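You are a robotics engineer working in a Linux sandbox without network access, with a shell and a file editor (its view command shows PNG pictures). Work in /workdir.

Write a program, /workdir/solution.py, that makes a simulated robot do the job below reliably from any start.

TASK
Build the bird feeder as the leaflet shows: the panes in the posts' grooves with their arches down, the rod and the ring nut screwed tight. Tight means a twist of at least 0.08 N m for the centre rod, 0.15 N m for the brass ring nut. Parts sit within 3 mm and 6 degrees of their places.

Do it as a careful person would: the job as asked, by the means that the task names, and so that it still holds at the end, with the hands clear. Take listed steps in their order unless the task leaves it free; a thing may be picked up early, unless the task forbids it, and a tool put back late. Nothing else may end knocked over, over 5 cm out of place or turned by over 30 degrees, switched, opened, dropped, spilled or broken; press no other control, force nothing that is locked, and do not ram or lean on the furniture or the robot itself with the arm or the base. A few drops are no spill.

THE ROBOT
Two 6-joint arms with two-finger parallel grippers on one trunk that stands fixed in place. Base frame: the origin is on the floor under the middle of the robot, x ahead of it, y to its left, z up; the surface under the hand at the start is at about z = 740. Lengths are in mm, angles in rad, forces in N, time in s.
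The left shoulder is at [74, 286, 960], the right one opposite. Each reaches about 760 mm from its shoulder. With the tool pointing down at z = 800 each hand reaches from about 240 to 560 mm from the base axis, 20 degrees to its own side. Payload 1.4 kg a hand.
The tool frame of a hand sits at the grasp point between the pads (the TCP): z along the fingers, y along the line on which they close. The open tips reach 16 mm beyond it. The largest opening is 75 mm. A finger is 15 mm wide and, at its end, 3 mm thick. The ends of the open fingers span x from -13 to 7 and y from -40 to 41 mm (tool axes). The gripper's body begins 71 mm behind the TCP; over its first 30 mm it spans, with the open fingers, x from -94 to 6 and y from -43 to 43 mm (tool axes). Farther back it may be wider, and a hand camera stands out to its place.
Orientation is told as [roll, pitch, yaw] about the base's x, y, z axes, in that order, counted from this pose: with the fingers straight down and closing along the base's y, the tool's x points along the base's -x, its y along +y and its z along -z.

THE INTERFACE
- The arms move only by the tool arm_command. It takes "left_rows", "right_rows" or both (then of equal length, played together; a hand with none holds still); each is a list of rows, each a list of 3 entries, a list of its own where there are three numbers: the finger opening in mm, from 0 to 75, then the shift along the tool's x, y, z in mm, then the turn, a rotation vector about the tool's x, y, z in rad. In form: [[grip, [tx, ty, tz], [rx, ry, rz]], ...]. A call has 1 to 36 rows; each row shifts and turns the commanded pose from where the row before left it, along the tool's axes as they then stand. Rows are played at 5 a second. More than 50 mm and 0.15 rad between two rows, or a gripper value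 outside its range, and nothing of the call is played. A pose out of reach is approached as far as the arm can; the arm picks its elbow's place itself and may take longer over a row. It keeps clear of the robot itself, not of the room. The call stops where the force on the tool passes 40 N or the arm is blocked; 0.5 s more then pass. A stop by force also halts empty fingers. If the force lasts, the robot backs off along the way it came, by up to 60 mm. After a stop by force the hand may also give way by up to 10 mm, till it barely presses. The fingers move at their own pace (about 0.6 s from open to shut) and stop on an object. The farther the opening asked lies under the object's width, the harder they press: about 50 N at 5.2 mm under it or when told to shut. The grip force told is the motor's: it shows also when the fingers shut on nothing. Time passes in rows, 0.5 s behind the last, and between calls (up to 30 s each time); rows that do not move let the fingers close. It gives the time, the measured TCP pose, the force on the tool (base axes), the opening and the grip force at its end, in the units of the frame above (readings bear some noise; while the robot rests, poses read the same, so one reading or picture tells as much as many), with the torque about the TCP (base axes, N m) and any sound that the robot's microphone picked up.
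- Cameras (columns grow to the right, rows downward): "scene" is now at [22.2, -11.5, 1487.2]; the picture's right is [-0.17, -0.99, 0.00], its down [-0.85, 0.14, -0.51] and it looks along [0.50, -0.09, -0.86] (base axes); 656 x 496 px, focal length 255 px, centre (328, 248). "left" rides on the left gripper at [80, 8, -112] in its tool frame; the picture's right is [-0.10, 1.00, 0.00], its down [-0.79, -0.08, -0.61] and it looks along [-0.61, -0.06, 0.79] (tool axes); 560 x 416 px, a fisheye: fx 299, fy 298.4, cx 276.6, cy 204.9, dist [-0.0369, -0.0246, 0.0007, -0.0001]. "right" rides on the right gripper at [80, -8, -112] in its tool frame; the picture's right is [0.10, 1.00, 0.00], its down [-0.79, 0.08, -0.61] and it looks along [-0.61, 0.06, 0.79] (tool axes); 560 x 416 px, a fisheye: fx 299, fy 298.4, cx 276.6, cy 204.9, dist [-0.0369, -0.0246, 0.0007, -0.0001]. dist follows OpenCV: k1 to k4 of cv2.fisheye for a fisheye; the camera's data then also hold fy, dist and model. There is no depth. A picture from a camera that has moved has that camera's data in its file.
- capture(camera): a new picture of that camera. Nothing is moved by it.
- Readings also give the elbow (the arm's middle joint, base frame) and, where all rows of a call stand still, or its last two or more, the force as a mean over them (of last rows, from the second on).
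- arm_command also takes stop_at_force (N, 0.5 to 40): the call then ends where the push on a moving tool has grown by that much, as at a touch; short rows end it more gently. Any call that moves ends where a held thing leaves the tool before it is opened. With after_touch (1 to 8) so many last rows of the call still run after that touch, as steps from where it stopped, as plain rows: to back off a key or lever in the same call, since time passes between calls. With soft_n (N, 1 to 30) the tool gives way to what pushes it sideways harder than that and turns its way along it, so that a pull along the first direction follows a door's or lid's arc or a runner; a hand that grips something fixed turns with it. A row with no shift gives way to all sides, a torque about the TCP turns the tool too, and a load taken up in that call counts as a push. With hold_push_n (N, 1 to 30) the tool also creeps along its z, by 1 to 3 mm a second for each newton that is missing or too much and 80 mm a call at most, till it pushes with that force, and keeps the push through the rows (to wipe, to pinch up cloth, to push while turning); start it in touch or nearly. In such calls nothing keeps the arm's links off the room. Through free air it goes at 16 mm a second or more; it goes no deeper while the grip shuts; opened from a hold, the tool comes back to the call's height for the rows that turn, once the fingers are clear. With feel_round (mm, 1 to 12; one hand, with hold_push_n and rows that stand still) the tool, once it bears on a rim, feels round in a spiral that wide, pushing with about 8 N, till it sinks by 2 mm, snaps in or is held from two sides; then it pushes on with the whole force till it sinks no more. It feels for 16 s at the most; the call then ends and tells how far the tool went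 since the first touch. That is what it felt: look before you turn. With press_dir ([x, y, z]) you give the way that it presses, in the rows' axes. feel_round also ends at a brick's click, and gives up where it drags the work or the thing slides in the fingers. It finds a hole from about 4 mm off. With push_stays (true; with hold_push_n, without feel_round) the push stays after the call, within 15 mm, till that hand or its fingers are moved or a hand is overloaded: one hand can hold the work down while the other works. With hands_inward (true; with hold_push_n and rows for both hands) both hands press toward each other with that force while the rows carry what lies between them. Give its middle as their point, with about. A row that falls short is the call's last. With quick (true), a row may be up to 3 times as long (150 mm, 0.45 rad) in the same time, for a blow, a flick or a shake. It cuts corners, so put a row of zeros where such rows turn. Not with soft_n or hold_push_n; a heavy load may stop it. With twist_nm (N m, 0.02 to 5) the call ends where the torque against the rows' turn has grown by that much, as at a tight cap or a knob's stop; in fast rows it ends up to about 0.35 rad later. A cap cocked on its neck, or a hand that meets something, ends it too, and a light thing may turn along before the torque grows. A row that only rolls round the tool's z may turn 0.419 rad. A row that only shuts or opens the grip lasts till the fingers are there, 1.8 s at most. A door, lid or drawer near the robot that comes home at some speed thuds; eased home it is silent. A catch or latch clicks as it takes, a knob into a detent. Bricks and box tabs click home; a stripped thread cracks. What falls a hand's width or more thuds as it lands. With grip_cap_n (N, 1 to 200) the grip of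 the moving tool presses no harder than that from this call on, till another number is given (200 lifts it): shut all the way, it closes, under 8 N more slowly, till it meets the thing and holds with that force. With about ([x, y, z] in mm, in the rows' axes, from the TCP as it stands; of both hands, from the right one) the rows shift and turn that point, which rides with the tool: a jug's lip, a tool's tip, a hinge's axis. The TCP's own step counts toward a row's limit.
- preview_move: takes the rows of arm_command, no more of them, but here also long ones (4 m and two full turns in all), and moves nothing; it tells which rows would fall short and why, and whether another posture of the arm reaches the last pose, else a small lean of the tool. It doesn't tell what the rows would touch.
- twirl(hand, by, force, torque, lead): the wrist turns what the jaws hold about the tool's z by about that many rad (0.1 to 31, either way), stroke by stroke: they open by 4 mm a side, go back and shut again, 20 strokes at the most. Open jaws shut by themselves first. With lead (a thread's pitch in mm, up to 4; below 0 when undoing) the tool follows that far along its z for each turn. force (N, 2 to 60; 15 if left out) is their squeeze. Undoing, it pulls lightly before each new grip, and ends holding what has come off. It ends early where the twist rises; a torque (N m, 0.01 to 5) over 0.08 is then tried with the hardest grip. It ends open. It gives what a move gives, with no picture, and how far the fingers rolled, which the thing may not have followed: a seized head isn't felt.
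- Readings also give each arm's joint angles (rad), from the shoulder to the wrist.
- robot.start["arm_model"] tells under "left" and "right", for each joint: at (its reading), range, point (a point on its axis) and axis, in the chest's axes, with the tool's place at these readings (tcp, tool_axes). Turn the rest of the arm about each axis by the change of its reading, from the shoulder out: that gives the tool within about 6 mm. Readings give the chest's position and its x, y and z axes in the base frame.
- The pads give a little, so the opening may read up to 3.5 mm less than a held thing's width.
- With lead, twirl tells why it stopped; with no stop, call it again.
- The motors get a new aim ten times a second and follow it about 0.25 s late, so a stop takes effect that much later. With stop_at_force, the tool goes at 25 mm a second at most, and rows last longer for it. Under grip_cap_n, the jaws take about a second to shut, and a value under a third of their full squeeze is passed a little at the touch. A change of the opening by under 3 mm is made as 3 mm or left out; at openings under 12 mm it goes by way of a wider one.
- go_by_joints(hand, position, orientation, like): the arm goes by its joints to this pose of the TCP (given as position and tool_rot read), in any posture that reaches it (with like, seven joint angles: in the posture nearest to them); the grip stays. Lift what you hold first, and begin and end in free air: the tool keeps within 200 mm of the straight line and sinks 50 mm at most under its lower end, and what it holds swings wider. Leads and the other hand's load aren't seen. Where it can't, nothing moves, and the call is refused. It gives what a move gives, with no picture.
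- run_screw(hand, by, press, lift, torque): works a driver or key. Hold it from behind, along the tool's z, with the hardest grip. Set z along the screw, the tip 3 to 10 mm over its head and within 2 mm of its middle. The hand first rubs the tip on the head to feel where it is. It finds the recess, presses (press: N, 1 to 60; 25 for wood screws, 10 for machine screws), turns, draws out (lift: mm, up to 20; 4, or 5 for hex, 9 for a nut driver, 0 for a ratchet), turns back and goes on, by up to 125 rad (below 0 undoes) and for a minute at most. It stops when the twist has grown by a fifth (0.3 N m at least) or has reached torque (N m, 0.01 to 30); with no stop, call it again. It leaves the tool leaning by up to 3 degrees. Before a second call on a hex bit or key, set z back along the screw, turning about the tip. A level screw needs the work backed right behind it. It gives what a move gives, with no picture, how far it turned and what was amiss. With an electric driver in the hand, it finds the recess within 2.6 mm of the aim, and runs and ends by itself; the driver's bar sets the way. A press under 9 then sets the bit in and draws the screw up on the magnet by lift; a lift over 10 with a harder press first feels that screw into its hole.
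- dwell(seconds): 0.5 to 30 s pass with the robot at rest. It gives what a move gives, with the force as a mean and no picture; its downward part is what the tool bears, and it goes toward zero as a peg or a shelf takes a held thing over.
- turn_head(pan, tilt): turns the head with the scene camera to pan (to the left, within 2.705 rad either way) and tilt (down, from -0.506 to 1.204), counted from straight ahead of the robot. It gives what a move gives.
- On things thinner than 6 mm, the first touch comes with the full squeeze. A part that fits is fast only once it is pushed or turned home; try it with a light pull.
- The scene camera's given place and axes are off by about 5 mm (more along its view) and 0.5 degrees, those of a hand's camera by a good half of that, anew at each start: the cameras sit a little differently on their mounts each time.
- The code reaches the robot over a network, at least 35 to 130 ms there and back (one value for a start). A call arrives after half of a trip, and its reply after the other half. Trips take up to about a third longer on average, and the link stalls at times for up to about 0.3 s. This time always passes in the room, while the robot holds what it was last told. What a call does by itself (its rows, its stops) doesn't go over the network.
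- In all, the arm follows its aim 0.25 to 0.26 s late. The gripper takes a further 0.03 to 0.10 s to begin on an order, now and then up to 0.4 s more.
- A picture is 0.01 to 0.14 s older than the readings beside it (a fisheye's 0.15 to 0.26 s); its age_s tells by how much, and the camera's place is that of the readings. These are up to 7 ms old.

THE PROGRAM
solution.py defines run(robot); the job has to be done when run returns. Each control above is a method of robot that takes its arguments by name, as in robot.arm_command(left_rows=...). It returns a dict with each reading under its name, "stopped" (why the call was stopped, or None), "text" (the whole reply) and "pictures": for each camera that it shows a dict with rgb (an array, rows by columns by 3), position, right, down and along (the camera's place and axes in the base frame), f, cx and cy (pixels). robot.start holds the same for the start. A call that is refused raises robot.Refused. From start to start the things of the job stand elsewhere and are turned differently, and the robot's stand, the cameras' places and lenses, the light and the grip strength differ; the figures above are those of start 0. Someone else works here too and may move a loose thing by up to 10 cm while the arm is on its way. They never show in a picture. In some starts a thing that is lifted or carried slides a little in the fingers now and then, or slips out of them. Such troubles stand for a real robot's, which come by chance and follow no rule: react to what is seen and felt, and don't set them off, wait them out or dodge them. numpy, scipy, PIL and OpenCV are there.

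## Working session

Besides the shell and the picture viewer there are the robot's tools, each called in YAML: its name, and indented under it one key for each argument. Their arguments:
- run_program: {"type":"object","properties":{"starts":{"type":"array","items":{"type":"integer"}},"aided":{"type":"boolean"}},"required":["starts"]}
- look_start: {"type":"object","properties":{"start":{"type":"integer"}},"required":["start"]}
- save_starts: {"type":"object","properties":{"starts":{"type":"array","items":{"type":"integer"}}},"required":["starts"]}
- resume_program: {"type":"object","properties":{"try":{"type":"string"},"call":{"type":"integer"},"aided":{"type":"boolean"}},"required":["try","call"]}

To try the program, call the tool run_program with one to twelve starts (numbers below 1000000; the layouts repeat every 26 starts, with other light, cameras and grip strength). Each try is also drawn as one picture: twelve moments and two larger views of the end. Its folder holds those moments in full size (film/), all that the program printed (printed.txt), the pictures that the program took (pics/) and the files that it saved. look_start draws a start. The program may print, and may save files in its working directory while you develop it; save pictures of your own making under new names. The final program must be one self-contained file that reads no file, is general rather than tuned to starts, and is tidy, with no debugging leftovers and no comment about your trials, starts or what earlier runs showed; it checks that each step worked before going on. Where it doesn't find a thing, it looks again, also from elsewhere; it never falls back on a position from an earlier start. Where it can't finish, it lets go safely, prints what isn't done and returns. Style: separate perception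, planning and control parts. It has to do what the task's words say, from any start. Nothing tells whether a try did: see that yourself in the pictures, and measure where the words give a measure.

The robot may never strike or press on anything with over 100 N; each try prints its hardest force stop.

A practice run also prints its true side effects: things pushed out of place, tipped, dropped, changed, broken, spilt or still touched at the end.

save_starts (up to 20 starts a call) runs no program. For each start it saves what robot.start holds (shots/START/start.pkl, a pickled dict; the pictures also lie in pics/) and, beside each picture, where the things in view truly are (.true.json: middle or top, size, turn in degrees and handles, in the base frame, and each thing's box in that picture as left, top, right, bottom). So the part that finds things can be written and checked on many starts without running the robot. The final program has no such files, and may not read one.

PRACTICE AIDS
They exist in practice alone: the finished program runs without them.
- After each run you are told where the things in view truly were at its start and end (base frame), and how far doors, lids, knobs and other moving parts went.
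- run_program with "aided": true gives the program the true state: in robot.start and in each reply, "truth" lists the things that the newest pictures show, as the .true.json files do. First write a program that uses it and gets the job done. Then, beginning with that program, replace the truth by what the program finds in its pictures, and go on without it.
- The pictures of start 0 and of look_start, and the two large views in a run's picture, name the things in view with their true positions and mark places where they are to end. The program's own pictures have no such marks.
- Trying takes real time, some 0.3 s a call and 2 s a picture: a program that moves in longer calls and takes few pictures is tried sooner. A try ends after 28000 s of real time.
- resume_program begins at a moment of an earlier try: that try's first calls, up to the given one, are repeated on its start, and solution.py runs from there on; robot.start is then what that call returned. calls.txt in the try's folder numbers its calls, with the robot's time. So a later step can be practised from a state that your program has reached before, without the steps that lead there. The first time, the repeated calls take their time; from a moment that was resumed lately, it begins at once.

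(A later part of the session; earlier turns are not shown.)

```bash
cd /workdir; ls; wc -l src/*.py; cat /tmp/kall.txt; ps aux | grep python | head
```

```text
build.py
pics
runs
shots
solution.py
src
start0
tmp
   151 src/a_geom.py
   156 src/b_shape.py
    54 src/c_robot.py
   310 src/c_things.py
   231 src/d_vision.py
   180 src/e_arm.py
   224 src/f_world.py
   263 src/g_find.py
   216 src/i_route.py
   274 src/j_grasp.py
    69 src/k_site.py
   115 src/m_drive.py
   196 src/n_skills.py
   305 src/o_fit.py
   156 src/p_job.py
  2900 total
1 OK   percRv drag site[322. 105.  -0.] rodR(blind) coneR cupL cupL postR> postR postR postR paneR paneR paneR paneR framL percR percR> percL>(blind) percL> roofL washL nutL | sim 947 cpu 141
2 OK   framLv percRv percLv cupLv drag site[336.   0.  90.] rodR coneR cupR cupL postR postR postR postR paneR paneR paneR paneR framL percL>(blind) percR percR>(blind) percR> roofL washL nutL> | sim 1031 cpu 156
3 OK   framLv cupLv drag site[322.  -0.  -0.] rodR coneR cupL cupL postR postR postR(blind) postR paneR paneR paneR paneR framL percR> percR percR> rake percL>(blind) roofL washL nutL> | sim 981 cpu 132
4 OK   framLv percRv drag site[336.   0.  90.] rodR coneR cupL cupR postR postR postR postR paneR paneR paneR paneR framL> percR>(blind) percR percR>(blind) percR> roofL washL nutL> | sim 997 cpu 146
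6 OK   framLv percRv drag site[322.  -0. 180.] rodR coneR cupL(blind) cupL postR postR postR(blind) postR paneR paneR paneR paneR framR percR percR> percR> percR>(blind) roofL washL nutL | sim 953 cpu 128
8 OK   framLv drag site[322.   0.   0.] rodR coneR cupL(blind) cupL postR postR(blind) postR postR>> paneR paneR paneR paneR framL percR>(blind) percR percR percR> roofL washL nutL> | sim 963 cpu 101
9 OK   drag site[336.   0.  90.] rodR coneR cupR cupL postR postR postR postR>> paneR paneR paneR paneR> framL percL percR percL>(blind) rake percL> roofL washL nutL> | sim 1018 cpu 139
10 OK   framLv cupLv drag site[336.   0.  90.] rodR coneR cupR cupL postR postR postR postR>> paneR paneR paneR paneR framL percR percR>> percR> rake rake percR> roofL washL nutL | sim 1070 cpu 140
12 OK   percRv percLv drag site[336.  -0.  90.] rodR coneR cupL cupL postR postR postR postR>> paneR paneR paneR paneR>> framL percL percR percR(blind) rake percR> roofL washL nutL> | sim 1041 cpu 126
15 OK ['nut']  drag site[322.  60.   0.] rodR coneR cupL cupL postR postR postR postR paneR paneR paneR paneR framL percR percR(blind) percR> percL> roofL washL | sim 865 cpu 105
agent     7964  0.0  0.0   4320  2704 ?        S    22:14   0:00 grep python
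```

```bash
cd /workdir; cat src/a_geom.py src/c_robot.py src/c_things.py
```

```text
"""Builds the bird feeder with two arms, guided by the hand cameras.

The file has five parts: geometry, the shapes of the things, perception, planning, and control with the job's steps.
Lengths are in mm, angles in rad; a pose is a 4 x 4 matrix.
"""
import collections
import contextlib
import functools
import itertools
import math
import re

import cv2
import numpy as np
from scipy.sparse.csgraph import dijkstra
from scipy.spatial import ConvexHull
from scipy.spatial.transform import Rotation

cv2.setNumThreads(1)

# ======================================================================================================================
# Geometry
# ======================================================================================================================

X, Y, Z = np.eye(3)
PI = math.pi
TABLE = 740.0
TOOL_DOWN = np.diag([-1.0, 1.0, -1.0])


def vec(*values):
    return np.array(values, float)


def norm(v):
    return float(np.linalg.norm(v))


def unit(v):
    v = np.asarray(v, float)
    return v / (np.linalg.norm(v, axis=-1, keepdims=True) + 1e-12)


def cross(a, b):
    a, b = np.asarray(a), np.asarray(b)
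    return np.stack([a[..., 1] * b[..., 2] - a[..., 2] * b[..., 1], a[..., 2] * b[..., 0] - a[..., 0] * b[..., 2],
                     a[..., 0] * b[..., 1] - a[..., 1] * b[..., 0]], -1)


def wrap(angle, period=2 * PI):
    return (angle + period / 2) % period - period / 2


def rot(v):
    """The rotation matrix of a rotation vector."""
    return cv2.Rodrigues(np.asarray(v, float))[0]


def rotvec(r):
    """The rotation vector of a rotation matrix."""
    w = vec(r[2, 1] - r[1, 2], r[0, 2] - r[2, 0], r[1, 0] - r[0, 1]) / 2
    s, c = norm(w), (r[0, 0] + r[1, 1] + r[2, 2] - 1) / 2
    if c < -0.99:
        return cv2.Rodrigues(np.ascontiguousarray(r[:3, :3]))[0].ravel()
    return w * math.atan2(s, c) / s if s > 1e-9 else w


def pose(p=(0, 0, 0), r=None):
    t = np.eye(4)
    t[:3, 3] = p
    if r is not None:
        t[:3, :3] = r
    return t


def shift(x, y, z):
    return pose((x, y, z))


def turn(v):
    return pose(r=rot(v))


def flat(x, y, z, yaw):
    return pose((x, y, z), rot(Z * yaw))


def spun(t, pivot, yaw):
    """A pose turned round the upright through a point."""
    return pose(pivot, rot(Z * yaw)) @ pose(-np.asarray(pivot)) @ t


def moved_by(t, shifts):
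    """A pose, or an array of poses, shifted in the room's axes."""
    shifts = np.asarray(shifts, float)
    moved = np.array(np.broadcast_to(t, np.broadcast_shapes(t.shape[:-2], shifts.shape[:-1]) + (4, 4)))
    moved[..., :3, 3] += shifts
    return moved


def yaw_of(t):
    return math.atan2(t[1, 0], t[0, 0])


def inv(t):
    return pose(-t[:3, :3].T @ t[:3, 3], t[:3, :3].T)


def inv_all(ts):
    back = np.zeros_like(ts)
    back[..., :3, :3] = np.swapaxes(ts[..., :3, :3], -1, -2)
    back[..., :3, 3:] = -back[..., :3, :3] @ ts[..., :3, 3:]
    back[..., 3, 3] = 1
    return back


def carry(t, points):
    return np.asarray(points, float) @ t[:3, :3].T + t[:3, 3]


def step(v):
    """The pose of a shift v[:3] and a rotation vector v[3:]."""
    return pose(v[:3], rot(v[3:]))


def offset(a, b):
    """The step that leads from pose a to pose b, in a's axes."""
    d = inv(a) @ b
    return np.r_[d[:3, 3], rotvec(d)]


def adjoint(t):
    """Takes a small step at pose t, given in its axes, to the same motion as a step of the frame that t is given in."""
    a = np.zeros((6, 6))
    a[:3, :3] = a[3:, 3:] = t[:3, :3]
    a[:3, 3:] = cross(t[:3, 3], t[:3, :3].T).T
    return a


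def between(a, b, share):
    """The pose so far along the straight way from pose a to pose b."""
    return a @ step(offset(a, b) * share)


def angle_between(a, b):
    return math.atan2(norm(cross(a, b)), float(np.dot(a, b)))


def rotation_onto(a, b):
    """The least rotation that takes direction a to direction b."""
    return rot(unit(cross(a, b)) * angle_between(a, b))


FINGERTIP = ((-4.5, 0, 16), (7, 0, 16))


def finger_shape(side):
    """A finger, with its pad in the plane y = 0."""
    s = Shape("dark")
    sections = [(16, -4.5, 2.5), (-14.5, -29, 6.7), (-51.6, -58, 22.2), (-62, -90, 22.5)]
    for grain, pair in zip((4, 8, 12), zip(sections, sections[1:])):
        s.grain = grain
        s.solid([(x, side * y, z) for z, back, thick in pair for x in (back, 7) for y in (0, thick)])
    outer = [(7, side * 1.6, 14), (7, side * 6.7, -14.5), (7, side * 22.2, -51.6)]
    inner = [(-4.5, 0, 16), (-26.4, side * 0.4, -10), (-40, side * 0.7, -30)]
    for a, b in zip(outer, outer[1:]):
        s.line(a, b, X, side * Y + 0.2 * Z, SKIN, 3)
    for a, b in zip(inner, inner[1:]):
        s.line(a, b, -side * Y, Z - X, SKIN, 3)
    return s.done()


def gripper_shape():
    s = Shape("dark", 11)
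    s.box((-94, -43, -98), (7, 43, -62))
    s.grain = 18
    s.cone(shift(-44, 0, 0), -200, 30, -98, 30, None)
    return s.done()


def camera_shape(side):
    """A hand camera's case and bracket, in the tool's frame."""
    s = Shape("dark", 10)
    case = pose((82, side * 8, -114.5), rot(Y * -0.66))
    s.solid(carry(case, list(itertools.product((-12, 12), (-12, 12), (-22, 0)))))
    s.solid([(x, y + dy, z + dz) for x, y, z in ((-16, 0, -124), (85, side * 8, -124))
             for dy in (-6, 6) for dz in (-6, 6)])
    return s.done()


def limb_shape(*rods):
    """A link of an arm, made of round rods, each given by its two ends and its radius."""
    s = Shape("dark", 26)
    for a, b, radius in rods:
        s.cone(pose(a, rotation_onto(Z, vec(*b) - a)), 0, radius, norm(vec(*b) - a), radius, None)
    return s.done()


def plate_shape():
    """The plate that the arms stand on, with their feet."""
    s = Shape("dark")
    s.box((-200, -440, 787), (172, 440, 860))
    for side in (-1, 1):
        s.cone(shift(60, side * 300, 0), 857, 50, 900, 50, None)
    return s.done()


# Each part's origin is the middle of the face that it sits on when it is built in; z is up.
FLOOR, RIM, RECESS, BASE_STUD = 25.0, 39.0, 10.0, 10.0
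POST_LENGTH, TENON, POST_AT = 100.0, 10.0, 45.0
ROD_LENGTH, ROD_STUD = 161.0, 25.0
FRAME_HEIGHT, ROOF_HEIGHT, ROOF_PLUG, WASHER_HEIGHT, PIN = 12.0, 53.5, 8.0, 9.5, 11.0
EAVE = FLOOR + POST_LENGTH + FRAME_HEIGHT
RIDGE, SHOULDER, TIP = EAVE + ROOF_HEIGHT, FLOOR + ROD_LENGTH, FLOOR + ROD_LENGTH + ROD_STUD
UPRIGHT, LYING = 0.0, PI / 2
SIDES = (-1, 1)
CORNERS = tuple(itertools.product(SIDES, SIDES))


def base_shape():
    s = Shape("wood", 14)
    s.box((-120, -90, 0), (120, 90, FLOOR))
    s.cone(pose(), FLOOR, 3, FLOOR + BASE_STUD, 3, None)
    for k in SIDES:
        s.box((-120, k * 76, FLOOR), (120, k * 90, RIM))
        s.box((k * 106, -90, FLOOR), (k * 120, 90, RIM))
        s.bore(shift(k * 82, 0, FLOOR), 18.8, 1.0)
    for k, m in CORNERS:
        s.bore(shift(k * 113, m * 35, RIM), 3.5, 1.0)
        s.bore(shift(k * 35, m * 83, RIM), 3.5, 1.0)
        s.mortise(k * POST_AT, m * POST_AT, FLOOR, 4.7, 1.0)
    s.square(0, 0, RIM, 120, 90, pitch=7.7)
    s.square(0, 0, RIM, 106, 76, True, pitch=7.7)
    return s.done()


def holder_shape(long, wide, high, holes=(), bore=0.0, chamfer=0.0):
    """A wooden holder that is screwed to the table."""
    s = Shape("wood")
    s.box((-long, -wide, 0), (long, wide, high))
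    s.square(0, 0, high, long, wide, pitch=5.1)
    for x, y in holes:
        s.bore(shift(x, y, high), bore, chamfer)
    return s.done()


def rod_shape(radius=6.85, length=ROD_LENGTH):
    s = Shape("steel", 5)
    s.cone(pose(), 0, radius, length, radius, ANY, (False, True))
    s.cone(pose(), length, 2.8, length + ROD_STUD, 2.8, ANY, (False, True))
    return s.done()


def cone_shape():
    s = Shape("yellow")
    s.cone(pose(), 0, 31.3, 24, 13, ends=(True, False))
    s.cone(pose(), 24, 13, 37.7, 13, ends=(False, True))
    s.bore(shift(0, 0, 37.7), 7.6)
    return s.done()


def cup_shape(radius=17.4, high=33.6, inner=15.3):
    s = Shape("blue")
    s.cone(pose(), 0, radius, high, radius)
    s.bore(shift(0, 0, high), inner)
    return s.done()


def post_shape(half=7.85):
    """A post; its grooves face along +x and +y."""
    s = Shape("red", 5)
    s.box((-half, -half, 0), (half, half, POST_LENGTH), SKIN, 3.1)
    s.box((-3.9, -3.9, 0.7 - TENON), (3.9, 3.9, 0), SKIN, 2.3)
    s.box((-3.9, -3.9, POST_LENGTH), (3.9, 3.9, POST_LENGTH + TENON - 0.7), SKIN, 2.3)
    for (d, e), k in itertools.product(((X, Y), (Y, X)), SIDES):
        foot = half * d + 2.2 * k * e
        s.line(foot + 2 * Z, foot + (POST_LENGTH - 14) * Z, d, -k * e, LIT, 5.3)
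    return s.done()


def pane_shape():
    s = Shape("glass", 6)
    s.box((-40, -1.5, 0), (40, 1.5, 98), SKIN, 3.1)
    return s.done()


def frame_shape():
    s = Shape("wood")
    for k in SIDES:
        s.box((-58, k * 30, 0), (58, k * 58, FRAME_HEIGHT))
        s.box((k * 30, -58, 0), (k * 58, 58, FRAME_HEIGHT))
    s.edges_of_box((-58, -58, 0), (58, 58, FRAME_HEIGHT), SKIN, 8.3)
    s.square(0, 0, FRAME_HEIGHT, 58, 58, pitch=6.1)
    s.square(0, 0, FRAME_HEIGHT, 30, 30, True, 5.1)
    for k, m in CORNERS:
        s.mortise(k * POST_AT, m * POST_AT, FRAME_HEIGHT, 4.7, 0.9)
    return s.done()


def perch_shape(half=49.0, radius=6.0, high=20.0, leg=5.15):
    s = Shape("green", 5)
    s.cone(pose(Z * high, rot(Y * PI / 2)), -half, radius, half, radius)
    for k in SIDES:
        s.cone(shift(k * 35, 0, 0), 0, leg, high - radius, leg, ends=(True, False))
        s.cone(shift(k * 35, 0, 0), -PIN, 3, 0, 3, None)
    return s.done()


def roof_shape():
    s = Shape("green", 12)
    rings = [[(k * r, m * r, z) for k, m in ((1, 1), (-1, 1), (-1, -1), (1, -1))]
             for r, z in ((80, 0), (80, 3.5), (12, 38.7))]
    s.solid(np.vstack(rings))
    s.box((-29, -29, -ROOF_PLUG), (29, 29, 0))
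    slopes = [rot(Z * i * PI / 2) @ vec(35.2, 0, 68) for i in range(5)]
    for i in range(4):
        s.line(rings[0][i - 1], rings[0][i], -Z, slopes[i] * (1, 1, 0), SKIN, 5.1)
        s.line(rings[1][i - 1], rings[1][i], slopes[i], slopes[i] * (1, 1, 0), SKIN, 5.1)
        s.line(rings[1][i], rings[2][i], slopes[i], slopes[i + 1], SKIN, 5.1)
    s.grain = 5
    s.cone(pose(), 38.7, 13.75, ROOF_HEIGHT, 13.75, ANY, (False, True))
    s.bore(shift(0, 0, ROOF_HEIGHT), 7.8)
    return s.done()


def washer_shape(radius=16.8, high=WASHER_HEIGHT):
    s = Shape("copper", 5)
    s.cone(pose(), 0, radius, high, radius)
    s.bore(shift(0, 0, high), 3.5)
    return s.done()


def nut_shape(radius=12.4, high=17.6, middle=31.0, ring=11.0, wire=2.2):
    """The ring nut; its ring lies in the plane y = 0."""
    s = Shape("brass", 5)
    s.cone(pose(), 0, radius, high, radius)
    s.bore(turn(X * PI), 3.2)
    centres = [vec(ring * math.sin(a), 0, middle + ring * math.cos(a)) for a in np.arange(13) * PI / 6]
    for a, b in zip(centres, centres[1:]):
        s.cone(pose(a, rotation_onto(Z, b - a)), 0, wire, norm(b - a), wire, ends=(False, False))
    return s.done()


def joined_shape(shape, poses):
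    """The solids of several like things as one shape."""
    s = Shape(shape.colour)
    for t, (_, corners, _) in itertools.product(poses, shape.solids):
        s.solid(carry(t, corners))
    return s.done()


def zone_shape(low, high):
    s = Shape("dark")
    s.box(low, high)
    return s.done()


def spins(count):
    return np.array([turn(Z * a) for a in np.linspace(0, 2 * PI, count, endpoint=False)])


def from_above(height):
    return pose(Z * height, TOOL_DOWN) @ shift(2, 0, 0)


# How a thing is turned: with which grasp, and to which twist (N m).
Thread = collections.namedtuple("Thread", "grasp width twist")


class Kind:
    """What is known of a sort of thing beforehand: its shape, how it may lie, and how it may be gripped.

    folds tells in how many steps round its z it looks the same (0: in any). A rest is a pose in which it stays on the
    table, and the turn after which that looks the same; the first is the usual one.
    """

    def __init__(self, name, shape, folds, squeeze=200.0, rests=(UPRIGHT,)):
        self.name, self.shape, self.folds, self.squeeze = name, shape, folds, squeeze
        self.spins = self.seat_spins = spins(folds or 24)
        self.rests = [(self.resting(turn(X * tip)), 2 * PI if tip else folds and 2 * PI / folds) for tip in rests]
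        self.grasps, self.widths, self.costs = np.zeros((0, 4, 4)), np.zeros(0), np.zeros(0)
        self.thread = None

    def fits(self, catches, play, span=0.0, mate=None, entry=0.0, fall=0.0):
        """How it goes in: straight down from the height entry, onto things of the kind mate, till the height fall.

        It may catch at the heights in catches, unless its points at span from its axis are within play (x, y).
        It is lined up at the height hover, where it is still free to move.
        """
        self.catches, self.play, self.span, self.mate = catches, vec(*play), span, mate
        self.entry, self.fall = max(entry, *catches), fall
        self.hover = self.entry if mate is not None and mate.thread else catches[0]

    def screws(self, lead_in, thread):
        """Its thread takes hold once it has gone on by lead_in."""
        self.thread, self.seat_spins = thread, spins(24)
        self.fall = self.entry - lead_in

    def resting(self, t):
        return shift(0, 0, -carry(t, self.shape.corners)[:, 2].min()) @ t

    def pinch(self, point, closing, way, width, depth, tilts, cost=0.0):
        """Adds grasps: the pads close on a point that lies so deep beyond the TCP.

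        The way in is tilted round the closing line, and the fingertips never reach farther than without a tilt.
        """
        way = np.asarray(way, float)
        for tilt in tilts:
            along = rot(np.multiply(closing, tilt)) @ way
            tool = pose(point, np.c_[cross(closing, along), closing, along]) @ shift(3 - 0.4 * depth, 0, -depth)
            excess = ((carry(tool, FINGERTIP) - point) @ way).max() - (FINGERTIP[0][2] - depth)
            self.grasps = np.concatenate([self.grasps, [pose(-max(excess, 0) * way) @ tool]])
            self.widths, self.costs = np.r_[self.widths, width], np.r_[self.costs, cost + 0.3 * min(abs(tilt), 1)]


def fan(most, pitch=0.2):
    return np.arange(-most, most + 1e-6, pitch)


BASE = Kind("base", base_shape(), 2)
for along, sign in itertools.product((-55, 0, 55), SIDES):
    BASE.pinch((along, 83, 34), sign * Y, -Z, 14, 10, fan(0.9, 0.3), abs(along) / 150)
    BASE.pinch((113, 0.6 * along, 34), sign * X, -Z, 14, 10, fan(0.9, 0.3), 0.2 + abs(along) / 150)

ROD = Kind("rod", rod_shape(), 0, rests=[LYING])
ROD.fits([BASE_STUD], (0.6, 0.6))
ROD.screws(5.0, Thread(from_above(148), 14, 0.08))
for height, extra in ((146, 0), (115, 0.1), (80, 0.2), (40, 0.6)):
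    ROD.pinch((0, 0, height), X, -Z, 14, 2 if height > 100 else 12, fan(1.6), extra)
ROD.costs += 1.5 * np.arccos(-ROD.grasps[:, 2, 2])

CONE = Kind("cone", cone_shape(), 0, rests=[UPRIGHT, 2.03])
CONE.fits([ROD_LENGTH], (1.0, 1.0), mate=ROD, entry=ROD_LENGTH + ROD_STUD, fall=15.0)
CONE.pinch((0, 0, 31), X, -Z, 26, 10, fan(1.5, 0.15))
CONE.pinch((0, 0, 33), X, -Z, 26, 12.5, fan(1.2, 0.15), 0.8)

CUP = Kind("cup", cup_shape(), 0, squeeze=20.0, rests=[UPRIGHT, LYING])
CUP.fits([RECESS], (0.8, 0.8))
CUP.pinch((0, 0, 25), X, -Z, 36, 8, fan(1.6))
CUP.pinch((0, 0, 29), X, -Z, 36, 12.5, fan(1.2, 0.15), 0.8)

POST = Kind("post", post_shape(), 1, rests=[LYING])
POST.fits([TENON], (0.8, 0.8), 6)
for closing, (height, extra) in itertools.product((X, Y, -X, -Y), ((84, 0), (50, 0.3))):
    POST.pinch((0, 0, height), closing, -Z, 16, 2 if height > 60 else 9, fan(1.6), extra)

PANE = Kind("pane", pane_shape(), 2, rests=[LYING])
PANE.fits([POST_LENGTH], (0.9, 0.5), 39, POST, POST_LENGTH + TENON, 1.0)
for across in range(-24, 25, 4):
    PANE.pinch((across, 0, 89), Y, -Z, 3, 11, fan(1.05, 0.15), abs(across) / 100)
for across, height in itertools.product((-28, 28), (25, 45, 60, 75)):
    PANE.pinch((across, 0, height), Y, -np.sign(across) * X, 3, 6, fan(1.2), 0.5)

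FRAME = Kind("frame", frame_shape(), 4)
FRAME.fits([TENON], (0.9, 0.9), 45, POST, TIP - FLOOR - POST_LENGTH)
for along, sign in itertools.product((-15, 0, 15), SIDES):
    FRAME.pinch((44, along, 7.5), sign * X, -Z, 28, 12, fan(0.9, 0.15), abs(along) / 150)

PERCH = Kind("perch", perch_shape(), 2, rests=[LYING - 0.04])
PERCH.fits([PIN], (0.6, 0.7), 35)
for along, angle in itertools.product((-17, 0, 17), np.radians((-45, -30, -18, 0, 18, 30, 45))):
    PERCH.pinch((along, 0, 20), rot(X * angle) @ Y, rot(X * angle) @ -Z, 12, 10, fan(0.8), abs(along) / 100)
for side, roll in itertools.product(SIDES, (-0.15, 0, 0.15)):
    for along in (-45, -17, 0, 17, 45):
        PERCH.pinch((along, 0, 20), rot(X * roll) @ Z * side, rot(X * roll) @ -Y * side, 12, 13.5 + 8 * abs(roll),
                    fan(0.96, 0.16), abs(along) / 100 + 2 * abs(roll))
    for along, (height, width) in itertools.product((-35, 35), ((4, 10.3), (-7, 6))):
        for closing in (X, -X):
            PERCH.pinch((along, 0, height), rot(Z * roll) @ closing, rot(Z * roll) @ -Y * side, width, 13.5 + 8 * abs(roll),
                        fan(0.96, 0.16), 0.6 + 2 * abs(roll) + (height < 0))

ROOF = Kind("roof", roof_shape(), 4)
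ROOF.fits([SHOULDER + ROOF_PLUG - EAVE, ROOF_PLUG], (1.0, 1.0), 30, ROD, TIP + ROOF_PLUG - EAVE)
for angle in np.radians((0, 22.5, 45, 67.5)):
    ROOF.pinch((0, 0, 47), rot(Z * angle) @ X, -Z, 28, 11, fan(0.8))

WASHER = Kind("washer", washer_shape(), 0)
WASHER.fits([TIP - RIDGE], (0.5, 0.5), mate=ROD)
WASHER.pinch((0, 0, 6.5), X, -Z, 34, 12.5, fan(0.8, 0.1))

NUT = Kind("nut", nut_shape(), 2, rests=[LYING, UPRIGHT])
NUT.fits([TIP - RIDGE - WASHER_HEIGHT], (0.5, 0.5), mate=ROD)
NUT.screws(5.0, Thread(from_above(22.5), 25, 0.15))
NUT.pinch((0, 0, 9), Y, -Z, 25, 10, fan(2.4))
NUT.pinch((0, 0, 33), Y, -Z, 4.4, 4, fan(1.6))
for roll in (-0.35, 0, 0.35):
    NUT.pinch((0, 0, 9), rot(Z * roll) @ X, -Z, 25, 10, fan(2.4), abs(roll))
    NUT.pinch((0, 0, 9), rot(Z * roll) @ X, rot(Z * roll) @ Y, 25, 12.5, fan(1.0), 0.5 + abs(roll))
for side in SIDES:
    NUT.pinch((0, 0, 22), side * Z, Y, 44, 13, fan(1.0), 1.5)

PERCH_BLOCK = Kind("perch block", holder_shape(85, 55, 17, itertools.product(43 * (np.arange(4) - 1.5), (-35, 35)),
                                               3.9, 0.6), 2)
POST_RACK = Kind("post rack", holder_shape(85.5, 17, 16), 2)
PANE_RACK = Kind("pane rack", holder_shape(75, 48, 28), 2)
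ROD_BLOCK = Kind("rod block", holder_shape(22, 22, 43, [(0, 0)], 8.6), 4)

# What each holder holds, how deep, and where.
STOCK = {POST_RACK: (POST, TENON, [flat(46 * i - 69, 0, 16, PI / 2) for i in range(4)]),
         PANE_RACK: (PANE, 24.0, [flat(40 * i - 60, 0, 4, PI / 2) for i in range(4)]),
         ROD_BLOCK: (ROD, 39.0, [shift(0, 0, 4)])}
PERCH_SLOTS = [flat(43 * (i - 1.5), 0, 17, PI / 2) for i in range(4)]

# The parts' places on the base, in the leaflet's order.
QUARTERS = [turn(Z * i * PI / 2) for i in range(4)]
SEATS = {ROD: [shift(0, 0, FLOOR)],
         CONE: [shift(0, 0, FLOOR)],
         CUP: [shift(k * 82, 0, FLOOR - RECESS) for k in SIDES],
         POST: [quarter @ shift(-POST_AT, -POST_AT, FLOOR) for quarter in QUARTERS],
         PANE: [quarter @ shift(0, POST_AT, FLOOR) for quarter in QUARTERS],
         FRAME: [shift(0, 0, FLOOR + POST_LENGTH)],
         PERCH: [quarter @ shift(0, 113 if i % 2 else 83, RIM) for i, quarter in enumerate(QUARTERS)],
         ROOF: [shift(0, 0, EAVE)],
         WASHER: [shift(0, 0, RIDGE)],
         NUT: [shift(0, 0, RIDGE + WASHER_HEIGHT)]}
```

```bash
cd /workdir; cat src/m_drive.py src/n_skills.py src/p_job.py
```

```text
# ======================================================================================================================
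# Control: playing paths as rows
# ======================================================================================================================

class Driver:
    """Moves the arms along paths of postures and keeps track of what they were last told."""

    DRAG = vec(3, 5, 2.4, 2.2, 1.5, 1) / 1000

    def __init__(self, robot, world):
        self.robot, self.world = robot, world
        self.aims = {arm: arm.q.copy() for arm in world.arms}
        self.grips = {arm: 75.0 for arm in world.arms}
        self.reply = robot.start

    def _rows(self, arm, postures):
        rows, before = [], self.aims[arm]
        for q in postures:
            for count in itertools.count(1):
                stops = np.linspace(before, q, count + 1)
                tools = arm.forward(stops, nominal=True)
                ways = np.array([offset(a, b) for a, b in zip(tools, tools[1:])])
                if (np.linalg.norm(ways.reshape(-1, 2, 3), axis=2) < (49.5, 0.149)).all():
                    break
            rows += [(stop, [self.grips[arm], way[:3].tolist(), way[3:].tolist()]) for stop, way in zip(stops[1:], ways)]
            before = q
        return rows

    def play(self, arm, postures, **options):
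        """Plays postures, one to a row; raises Trouble if the arm was stopped or could not follow."""
        rows = self._rows(arm, postures)
        for begin in range(0, len(rows), 36):
            stops, part = zip(*rows[begin:begin + 36])
            try:
                load, self.reply = arm.held, self.robot.arm_command(**{arm.name + "_rows": list(part)}, **options)
            except self.robot.Refused as refusal:
                raise Trouble("a move was refused: %s" % refusal) from refusal
            self.world.read(self.reply)
            self.aims[arm] = stops[-1]
            short = re.search("out of reach|would meet[^.\n]*", self.reply["text"])
            cause = self.reply["stopped"] or (short and short.group()) or (load is not arm.held and "it lost its load")
            if cause:
                self.aims[arm] = arm.q.copy()
                raise Trouble("the %s arm stopped: %s" % (arm.name, cause))

    def _finish(self, arm, postures):
        """Plays a path through free air and comes to rest; what the arm then lags beyond its friction is an offset."""
        lead = self._led(arm, postures, 1.0)[-1] - postures[-1]
        self.play(arm, np.vstack([postures, postures[-1], postures[-1]]))
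        self.aims[arm] = arm.q + np.clip(self.aims[arm] - arm.q, lead - 0.6 * self.DRAG, lead + 0.6 * self.DRAG)

    def go(self, arm, goal, without=()):
        """Goes to a posture by a clear route."""
        room = room_for(self.world, arm, without)
        gap = arm.gap if arm.held else max(arm.gap, self.grips[arm])
        legs = plan_route(room, arm, self.aims[arm], goal, gap, load_of(arm))
        rows = [paced(arm, postures, np.clip(10 + 2.2 * clear, 12, 46)) for postures, clear in legs]
        self._finish(arm, np.vstack(rows))

    def _led(self, arm, postures, gain=6.0):
        """Postures to ask for so that the joints, which lag by their friction, go through the given ones."""
        steps = np.diff(np.vstack([arm.q, postures]), axis=0)
        lead, led = np.clip(self.aims[arm] - arm.q, -self.DRAG, self.DRAG), []
        for q, change in zip(postures, steps):
            lead = np.clip(lead + gain * change, -self.DRAG, self.DRAG)
            led.append(q + lead)
        return np.array(led)

    def follow(self, arm, postures, top, push=None, **options):
        """Goes along a dense path of postures, pushing with some force on what is in the way."""
        rows = self._led(arm, paced(arm, postures, top))
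        if push is not None:
            rows += [arm.jacobian(q).T @ np.r_[push / 1000, 0, 0, 0] / arm.STIFFNESS for q in rows]
        self.play(arm, np.vstack([rows, rows[-1]]), **options)

    def glide(self, arm, goal, top=20.0, push=None):
        """Takes the tool straight to a pose."""
        self.follow(arm, straight(arm, arm.tool.world(), goal), top, push)

    def glide_freely(self, arm, goal, top=20.0):
        """Glides through free air; by as much as the arm misses the pose, this move and later ones are put right."""
        for _ in range(2):
            postures = straight(arm, arm.tool.world(), goal)
            self.follow(arm, postures, top)
            self.aims[arm] = self.aims[arm] + 0.7 * (arm.q - postures[-1])
            if norm((arm.tool.world() - goal)[:3, 3]) < 4:
                return

    def sink(self, arm, tools, wind_up=0.0):
        """Goes through tool poses, one to a row, with each joint led the way it turns as the tool sinks.

        wind_up, one for each row, first sets the joints back, so that all come to the end from that side.
        """
        postures, margins = arm.inverse(tools)
        if margins.min() < -0.01:
            raise Trouble("out of the %s arm's reach" % arm.name)
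        sense = np.where(np.linalg.solve(arm.jacobian(postures[-1]), np.r_[-Z, 0, 0, 0]) < -1e-4, -1, 1)
        rows = postures + sense * (self.DRAG - np.reshape(wind_up, (-1, 1)) * (self.DRAG + 0.008))
        self.play(arm, np.vstack([rows, rows[-1]]))

    def grip(self, arm, opening, force=200.0):
        self.grips[arm] = float(np.clip(opening, 0, 75))
        self.play(arm, [self.aims[arm]], grip_cap_n=force)

    def twist(self, arm):
        """The torque that works against a hand that turns clockwise, as seen from above."""
        return self.reply[arm.name + "_moment"][2]

    def turn_head(self, pan, tilt):
        self.world.read(self.robot.turn_head(pan=pan, tilt=tilt))

    def look(self, name):
        return self.world.view(name, self.robot.capture(camera=name)["pictures"][name])


# ======================================================================================================================
# Control: looking, taking and putting down
# ======================================================================================================================

def posture_for(arm, tool):
    q, margin = arm.inverse(tool)
    if margin < 0:
        raise Trouble("out of the %s arm's reach" % arm.name)
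    return q


def backed_off(arm, tool):
    """A pose drawn back along the tool's z, as far as the arm's reach allows."""
    tools = np.array([tool @ shift(0, 0, -back) for back in np.linspace(0, BACK_OFF, 8)])
    within = np.r_[True, arm.inverse(tools[1:])[1] > 0.01, False]
    return tools[within.argmin() - 1]


class Hands:
    """The skills that move things about."""

    def __init__(self, robot):
        self.world = World(robot.start)
        self.driver = Driver(robot, self.world)
        self.rng = np.random.default_rng(0)

    def park(self, arm, heading=1.0):
        goal = folded(arm, heading * arm.side)
        if arm.q[0] > goal[0] + 0.05 or np.abs(arm.q - goal)[1:].max() > 0.05:
            self.driver.go(arm, goal)

    def make_room(self, arm):
        """Parks the other arm; if this one bars its way, it goes first."""
        try:
            self.park(self.world.other(arm))
        except Trouble:
            self.park(arm)
            self.park(self.world.other(arm))

    def glance(self, arm):
        """A picture of a hand's camera, and the holders and the base that it shows; they correct the arm's errors."""
        view = self.driver.look(arm.name)
        return view, self.world.take_bearings(view, arm)

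    def look_at(self, arm, point, distance, ignoring=(), wish=None, also=()):
        self.driver.go(arm, plan_look(self.world, arm, point, distance, self.rng, wish, ignoring, also))
        return self.glance(arm)

    def look_round(self, arm, thing, distances, point=None):
        """Looks at a thing from one side after another; yields each view and the marks seen in it."""
        sights = []

        def wish(postures, sight):
            return travel(postures, arm.q) / 1500 + 0.5 * sight[:, 2] + sum(
                2 * np.exp(-2 * ((sight - before) ** 2).sum(1)) for before in sights)

        self.make_room(arm)
        for distance in distances:
            aim = thing.middle() if point is None else point
            view, marks = self.look_at(arm, aim, distance, [thing, thing.parent], wish)
            sights.append(unit(aim - view.eye()))
            yield view, marks

    def nearer_arm(self, point):
        return min(self.world.arms, key=lambda arm: norm(point - arm.foot))

    def overviews(self):
        """Yields views of the table from one place after another, each with the middle, reach and grain to search."""
        world = self.world
        for heading, pans in ((1.6, (0.0,)), (0.5, (0.5, -0.5)), (2.3, (0.0,))):
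            for arm in world.arms:
                self.park(arm, heading)
            for pan in pans:
                self.driver.turn_head(pan, 1.05)
                yield self.driver.look("scene"), vec(500, 0, TABLE), 1000, 2.5
        for x, y in itertools.product((300, 620), np.linspace(world.sides[0] + 130, world.sides[1] - 130, 5)):
            point = vec(x, y, TABLE)
            with contextlib.suppress(Trouble):
                self.make_room(self.nearer_arm(point))
                yield self.look_at(self.nearer_arm(point), point, 330, world.things)[0], point, 260, 2.0

    def search(self, kinds):
        """Looks over the table till nothing of some kinds is missing; tells whether that came about."""
        for overview in self.overviews():
            survey(self.world, *overview)
            if not set(kinds) & set(missing(self.world)):
                return True
        return False

    def find(self, thing, arm=None):
        """Makes sure where a thing is; one that isn't there any more is forgotten."""
        world, size = self.world, thing.shape.radius
        arm = arm or self.nearer_arm(thing.middle())
        for view, marks in self.look_round(arm, thing, (160 + size, 220 + size, 260 + size)):
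            if thing in marks or (thing.parent and world.measure(view, thing)) or rediscover(world, view, thing):
                return
        if thing.kind is not BASE:
            world.forget(thing)
        raise Trouble("the %s isn't where it was" % thing.name)

    def close_on(self, hold, thing):
        """Brings a hand to a thing, with a last look from close by, and shuts it."""
        world, driver, arm = self.world, self.driver, hold.arm
        driver.grips[arm] = min(hold.width + TAKE_GAP, 75.0)
        driver.go(arm, posture_for(arm, hold.tool(thing, BACK_OFF)))
        view, marks = self.glance(arm)
        if thing not in marks and not world.measure(view, thing, 0.45) and not world.holder(thing):
            world.estimate.doubt(thing, (5, 5, 5, 0.03, 0.03, 0.03))
            raise Trouble("the %s wasn't seen in front of the fingers" % thing.name)
        try:
            driver.glide_freely(arm, hold.tool(thing, 0.6 * BACK_OFF))
            driver.glide(arm, hold.tool(thing), 8)
            driver.grip(arm, 0, thing.kind.squeeze)
            if not -5 < arm.gap - hold.width < 3 or arm.gap < 0.8:
                raise Trouble("the fingers shut to %.0f mm on the %s" % (arm.gap, thing.name))
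        except Trouble:
            self.let_go(arm, max(hold.width, arm.gap))
            world.estimate.doubt(thing, (5, 5, 5, 0.03, 0.03, 0.03))
            raise

    def let_go(self, arm, width, gap=LEAVE_GAP):
        self.driver.grip(arm, width + gap)
        self.driver.glide(arm, backed_off(arm, arm.tool.world()))

    def check_held(self, arm):
        """Measures how the thing sits in a hand."""
        view, _ = self.glance(arm)
        return self.world.measure_held(view, arm.held)

    def take(self, hold, thing):
        arm = hold.arm
        self.make_room(arm)
        self.close_on(hold, thing)
        self.world.grasped(hold, thing)
        self.driver.glide_freely(arm, moved_by(arm.tool.world(), (thing.depth + LIFT) * Z), 8)
        self.check_held(arm)

    def hand_over(self, giver, posture, hold):
        thing, width = giver.held, giver.gap + 1
        self.make_room(giver)
        self.driver.go(giver, posture)
        self.close_on(hold, thing)
        giver.held = None
        self.world.grasped(hold, thing)
        self.let_go(giver, width)
        self.check_held(hold.arm)

    def put_down(self, arm, t):
        thing, width = arm.held, arm.gap + 1
        self.make_room(arm)
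        self.driver.go(arm, posture_for(arm, moved_by(t, 25 * Z) @ inv(thing.t)))
        self.driver.glide(arm, moved_by(t, -1.5 * Z) @ inv(thing.t), 6)
        arm.held = None
        self.world.lay(thing, t, 2.5, 0.05)
        self.let_go(arm, width, 14)

    def rake(self, thing):
        """Draws a thing over the table with shut fingers that bear on it."""
        world, driver = self.world, self.driver
        arm, start, end = plan_rake(world, thing)
        before, pull = thing.world(), end[:3, 3] - start[:3, 3]
        self.make_room(arm)
        driver.grip(arm, 0, 20)
        driver.go(arm, posture_for(arm, moved_by(start, 25 * Z)))
        world.measure(self.glance(arm)[0], thing)
        start, end = (moved_by(tool, (thing.world() - before)[:3, 3]) for tool in (start, end))
        driver.glide(arm, moved_by(start, 6 * Z), 8)
        try:
            driver.glide(arm, start, 4, -1.5 * Z)
            driver.follow(arm, straight(arm, start, end), 8, -1.5 * Z)
        finally:
            world.lay(thing, moved_by(thing.world(), pull), 25.0, 0.3)
        driver.glide(arm, moved_by(end, 30 * Z))

    def drag(self, hold, way):
        """Slides the base through some poses; the soft arm is led on by as much as it lags."""
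        world, driver, arm, base = self.world, self.driver, hold.arm, self.world.base
        self.make_room(arm)
        self.close_on(hold, base)
        grasp = relative(arm.tool, base)
        postures = arm.inverse(way @ grasp)[0]
        try:
            driver.follow(arm, postures, 8)
            for _ in range(5):
                lag = offset(arm.tool.world() @ inv(grasp), way[-1])
                aim = driver.aims[arm] + 0.8 * (postures[-1] - arm.q)
                if (norm(lag[:2]) < 3 and abs(lag[5]) < 0.02) or arm.room(aim) < 0 or np.abs(aim - arm.q).max() > 0.3:
                    break
                driver.play(arm, np.linspace(driver.aims[arm], aim, 5)[1:])
        finally:
            t = arm.tool.world() @ inv(grasp)
            world.lay(base, flat(*t[:2, 3], TABLE, yaw_of(t)), 4.0, 0.05)
        driver.play(arm, np.linspace(driver.aims[arm], arm.q, 4)[1:])
        self.let_go(arm, hold.width)


# ======================================================================================================================
# The job
# ======================================================================================================================

class Job:
    """Builds the feeder step by step; a step that goes wrong is thought out anew from what is then known."""

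    TRIES = 8

    def __init__(self, robot):
        self.hands = Hands(robot)
        self.world, self.driver, self.rng = self.hands.world, self.hands.driver, self.hands.rng

    def insist(self, action, *arguments):
        for _ in range(self.TRIES - 1):
            try:
                return action(*arguments)
            except Trouble as trouble:
                print("Trying again:", trouble)
        return action(*arguments)

    def begin(self):
        """Finds the things, and each arm's errors by looking at the base."""
        world = self.world
        if world.sides is None:
            world.zones = [Node(pose(), None, zone_shape((200, -1000, TABLE), (1400, 1000, 900)), "zone")]
        if not self.hands.search([BASE]):
            raise Trouble("the base is not to be found")
        for arm in world.arms:
            seen = [world.base in marks or rediscover(world, view, world.base)
                    for view, marks in self.hands.look_round(arm, world.base, (280, 240, 170, 170))]
            if sum(seen) < 2:
                raise Trouble("the %s hand's camera doesn't make out the base" % arm.name)
        if missing(world):
            self.hands.search(WANTED)

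    def take(self, thing, seats):
        """Takes a thing up, if it can be done so that it can go on to one of some seats; gives the arm."""
        world = self.world
        for _ in range(4):
            if world.unsure(thing) > 4:
                hold = plan_take(world, thing, [], self.rng)
                self.hands.find(thing, hold and hold.arm)
            hold = plan_take(world, thing, seats, self.rng)
            if hold:
                self.hands.take(hold, thing)
                return hold.arm
            self.hands.rake(thing)
        raise Trouble("the %s is out of reach" % thing.name)

    def place_base(self):
        """Clears the way for the base and slides it to where both arms reach all of it."""
        world = self.world
        site = plan_site(world)
        for _ in range(16):
            error = offset(site, world.base.t)
            if norm(error[:2]) < 6 and abs(error[5]) < 0.07:
                return
            way = plan_slide(world, site)
            things = [arm.held for arm in world.arms if arm.held] or in_the_way(world, way)
            if things:
                arm = world.holder(things[0]) or self.take(things[0], [])
                self.hands.put_down(arm, plan_spot(world, arm, swept_room(way), self.rng))
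            else:
                if world.unsure(world.base) > 5:
                    self.hands.find(world.base)
                hold, count = plan_drag(world, way)
                self.hands.drag(hold, way[:count])
                self.hands.find(world.base, hold.arm)
        raise Trouble("the base doesn't get to its place")

    def loose(self, kind):
        """The things of a kind that are still to be built in: first one that is held, then the nearest."""
        world = self.world
        if not any(thing.seat is None for thing in world.of_kind(kind)):
            self.hands.search([kind, *(holder for holder in STOCK if STOCK[holder][0] is kind)])
        things = [thing for thing in world.of_kind(kind) if thing.seat is None]
        if not things:
            raise Trouble("no %s is to be found" % kind.name)
        return sorted(things, key=lambda thing: (not world.holder(thing), thing.middle()[0]))

    def bring(self, thing, wanted):
        """Gets a thing into a hand that can put it into a seat, if it can be one of the wanted; gives its Fitter."""
        world, kind = self.world, thing.kind
        for count in range(6):
            arm = world.holder(thing) or self.take(thing, wanted)
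            hold, free, over = Hold(arm, inv(thing.t), arm.gap), world.free_seats(kind), None
            for seats in (wanted, free):
                cost, seat, goal = plan_seating(world, arm, seats)
                if np.isfinite(cost):
                    return Fitter(self.hands, arm, seat, goal)
                over = plan_hand_over(world, thing, hold, seating_options(world, world.other(arm), thing, seats), self.rng)
                if over:
                    break
            else:
                wishes = relay_options(world, arm, thing, seating_options(world, arm, thing, free))
                over = plan_hand_over(world, thing, hold, wishes, self.rng)
            if not over and (kind is PANE or count % 2):
                over = plan_hand_over(world, thing, hold, self.rng.uniform(0, 1, len(kind.grasps)), self.rng)
            if over:
                self.hands.hand_over(arm, *over[1:])
            elif kind is not PANE:
                self.hands.put_down(arm, plan_spot(world, arm, swept_room(world.base.t[None]), self.rng))
        raise Trouble("no way to the seat for the " + thing.name)

    def install(self, kind):
        """Builds one more thing of a kind in."""
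        world = self.world
        things, seats = self.loose(kind), world.free_seats(kind)
        thing, screwer = things[0], Screwer(self.hands, things[0])
        if not (kind.thread and screwer.on_thread()):
            wanted = [plan_pairing(world, things, seats)] if len(seats) > 1 and not world.holder(thing) else seats
            fitter = self.bring(thing, wanted)
            try:
                fitter.approach()
                fitter.lower()
            except Trouble:
                fitter.withdraw()
                raise
            if not kind.thread:
                return fitter.leave()
            screwer.start(fitter.place(fitter.height()))
        screwer.tighten()

    def build(self):
        self.insist(self.begin)
        self.insist(self.place_base)
        for kind in SEATS:
            while self.world.free_seats(kind):
                self.insist(self.install, kind)

    def clear_hands(self):
        """Puts down what is still held, and takes the hands away from the work."""
        for arm in self.world.arms:
            if arm.held:
                self.hands.put_down(arm, plan_spot(self.world, arm, swept_room(self.world.base.t[None]), self.rng))
            self.hands.park(arm)

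    def undone(self):
        return ["%d x %s" % (len(self.world.free_seats(kind)), kind.name) for kind in SEATS if self.world.free_seats(kind)]


def run(robot):
    job = Job(robot)
    try:
        job.build()
    except Trouble as trouble:
        print("Stopped: %s. Not built in: %s." % (trouble, ", ".join(job.undone())))
    else:
        print("The bird feeder is built.")
    try:
        job.insist(job.clear_hands)
    except Trouble as trouble:
        print("The hands could not be taken clear:", trouble)
```

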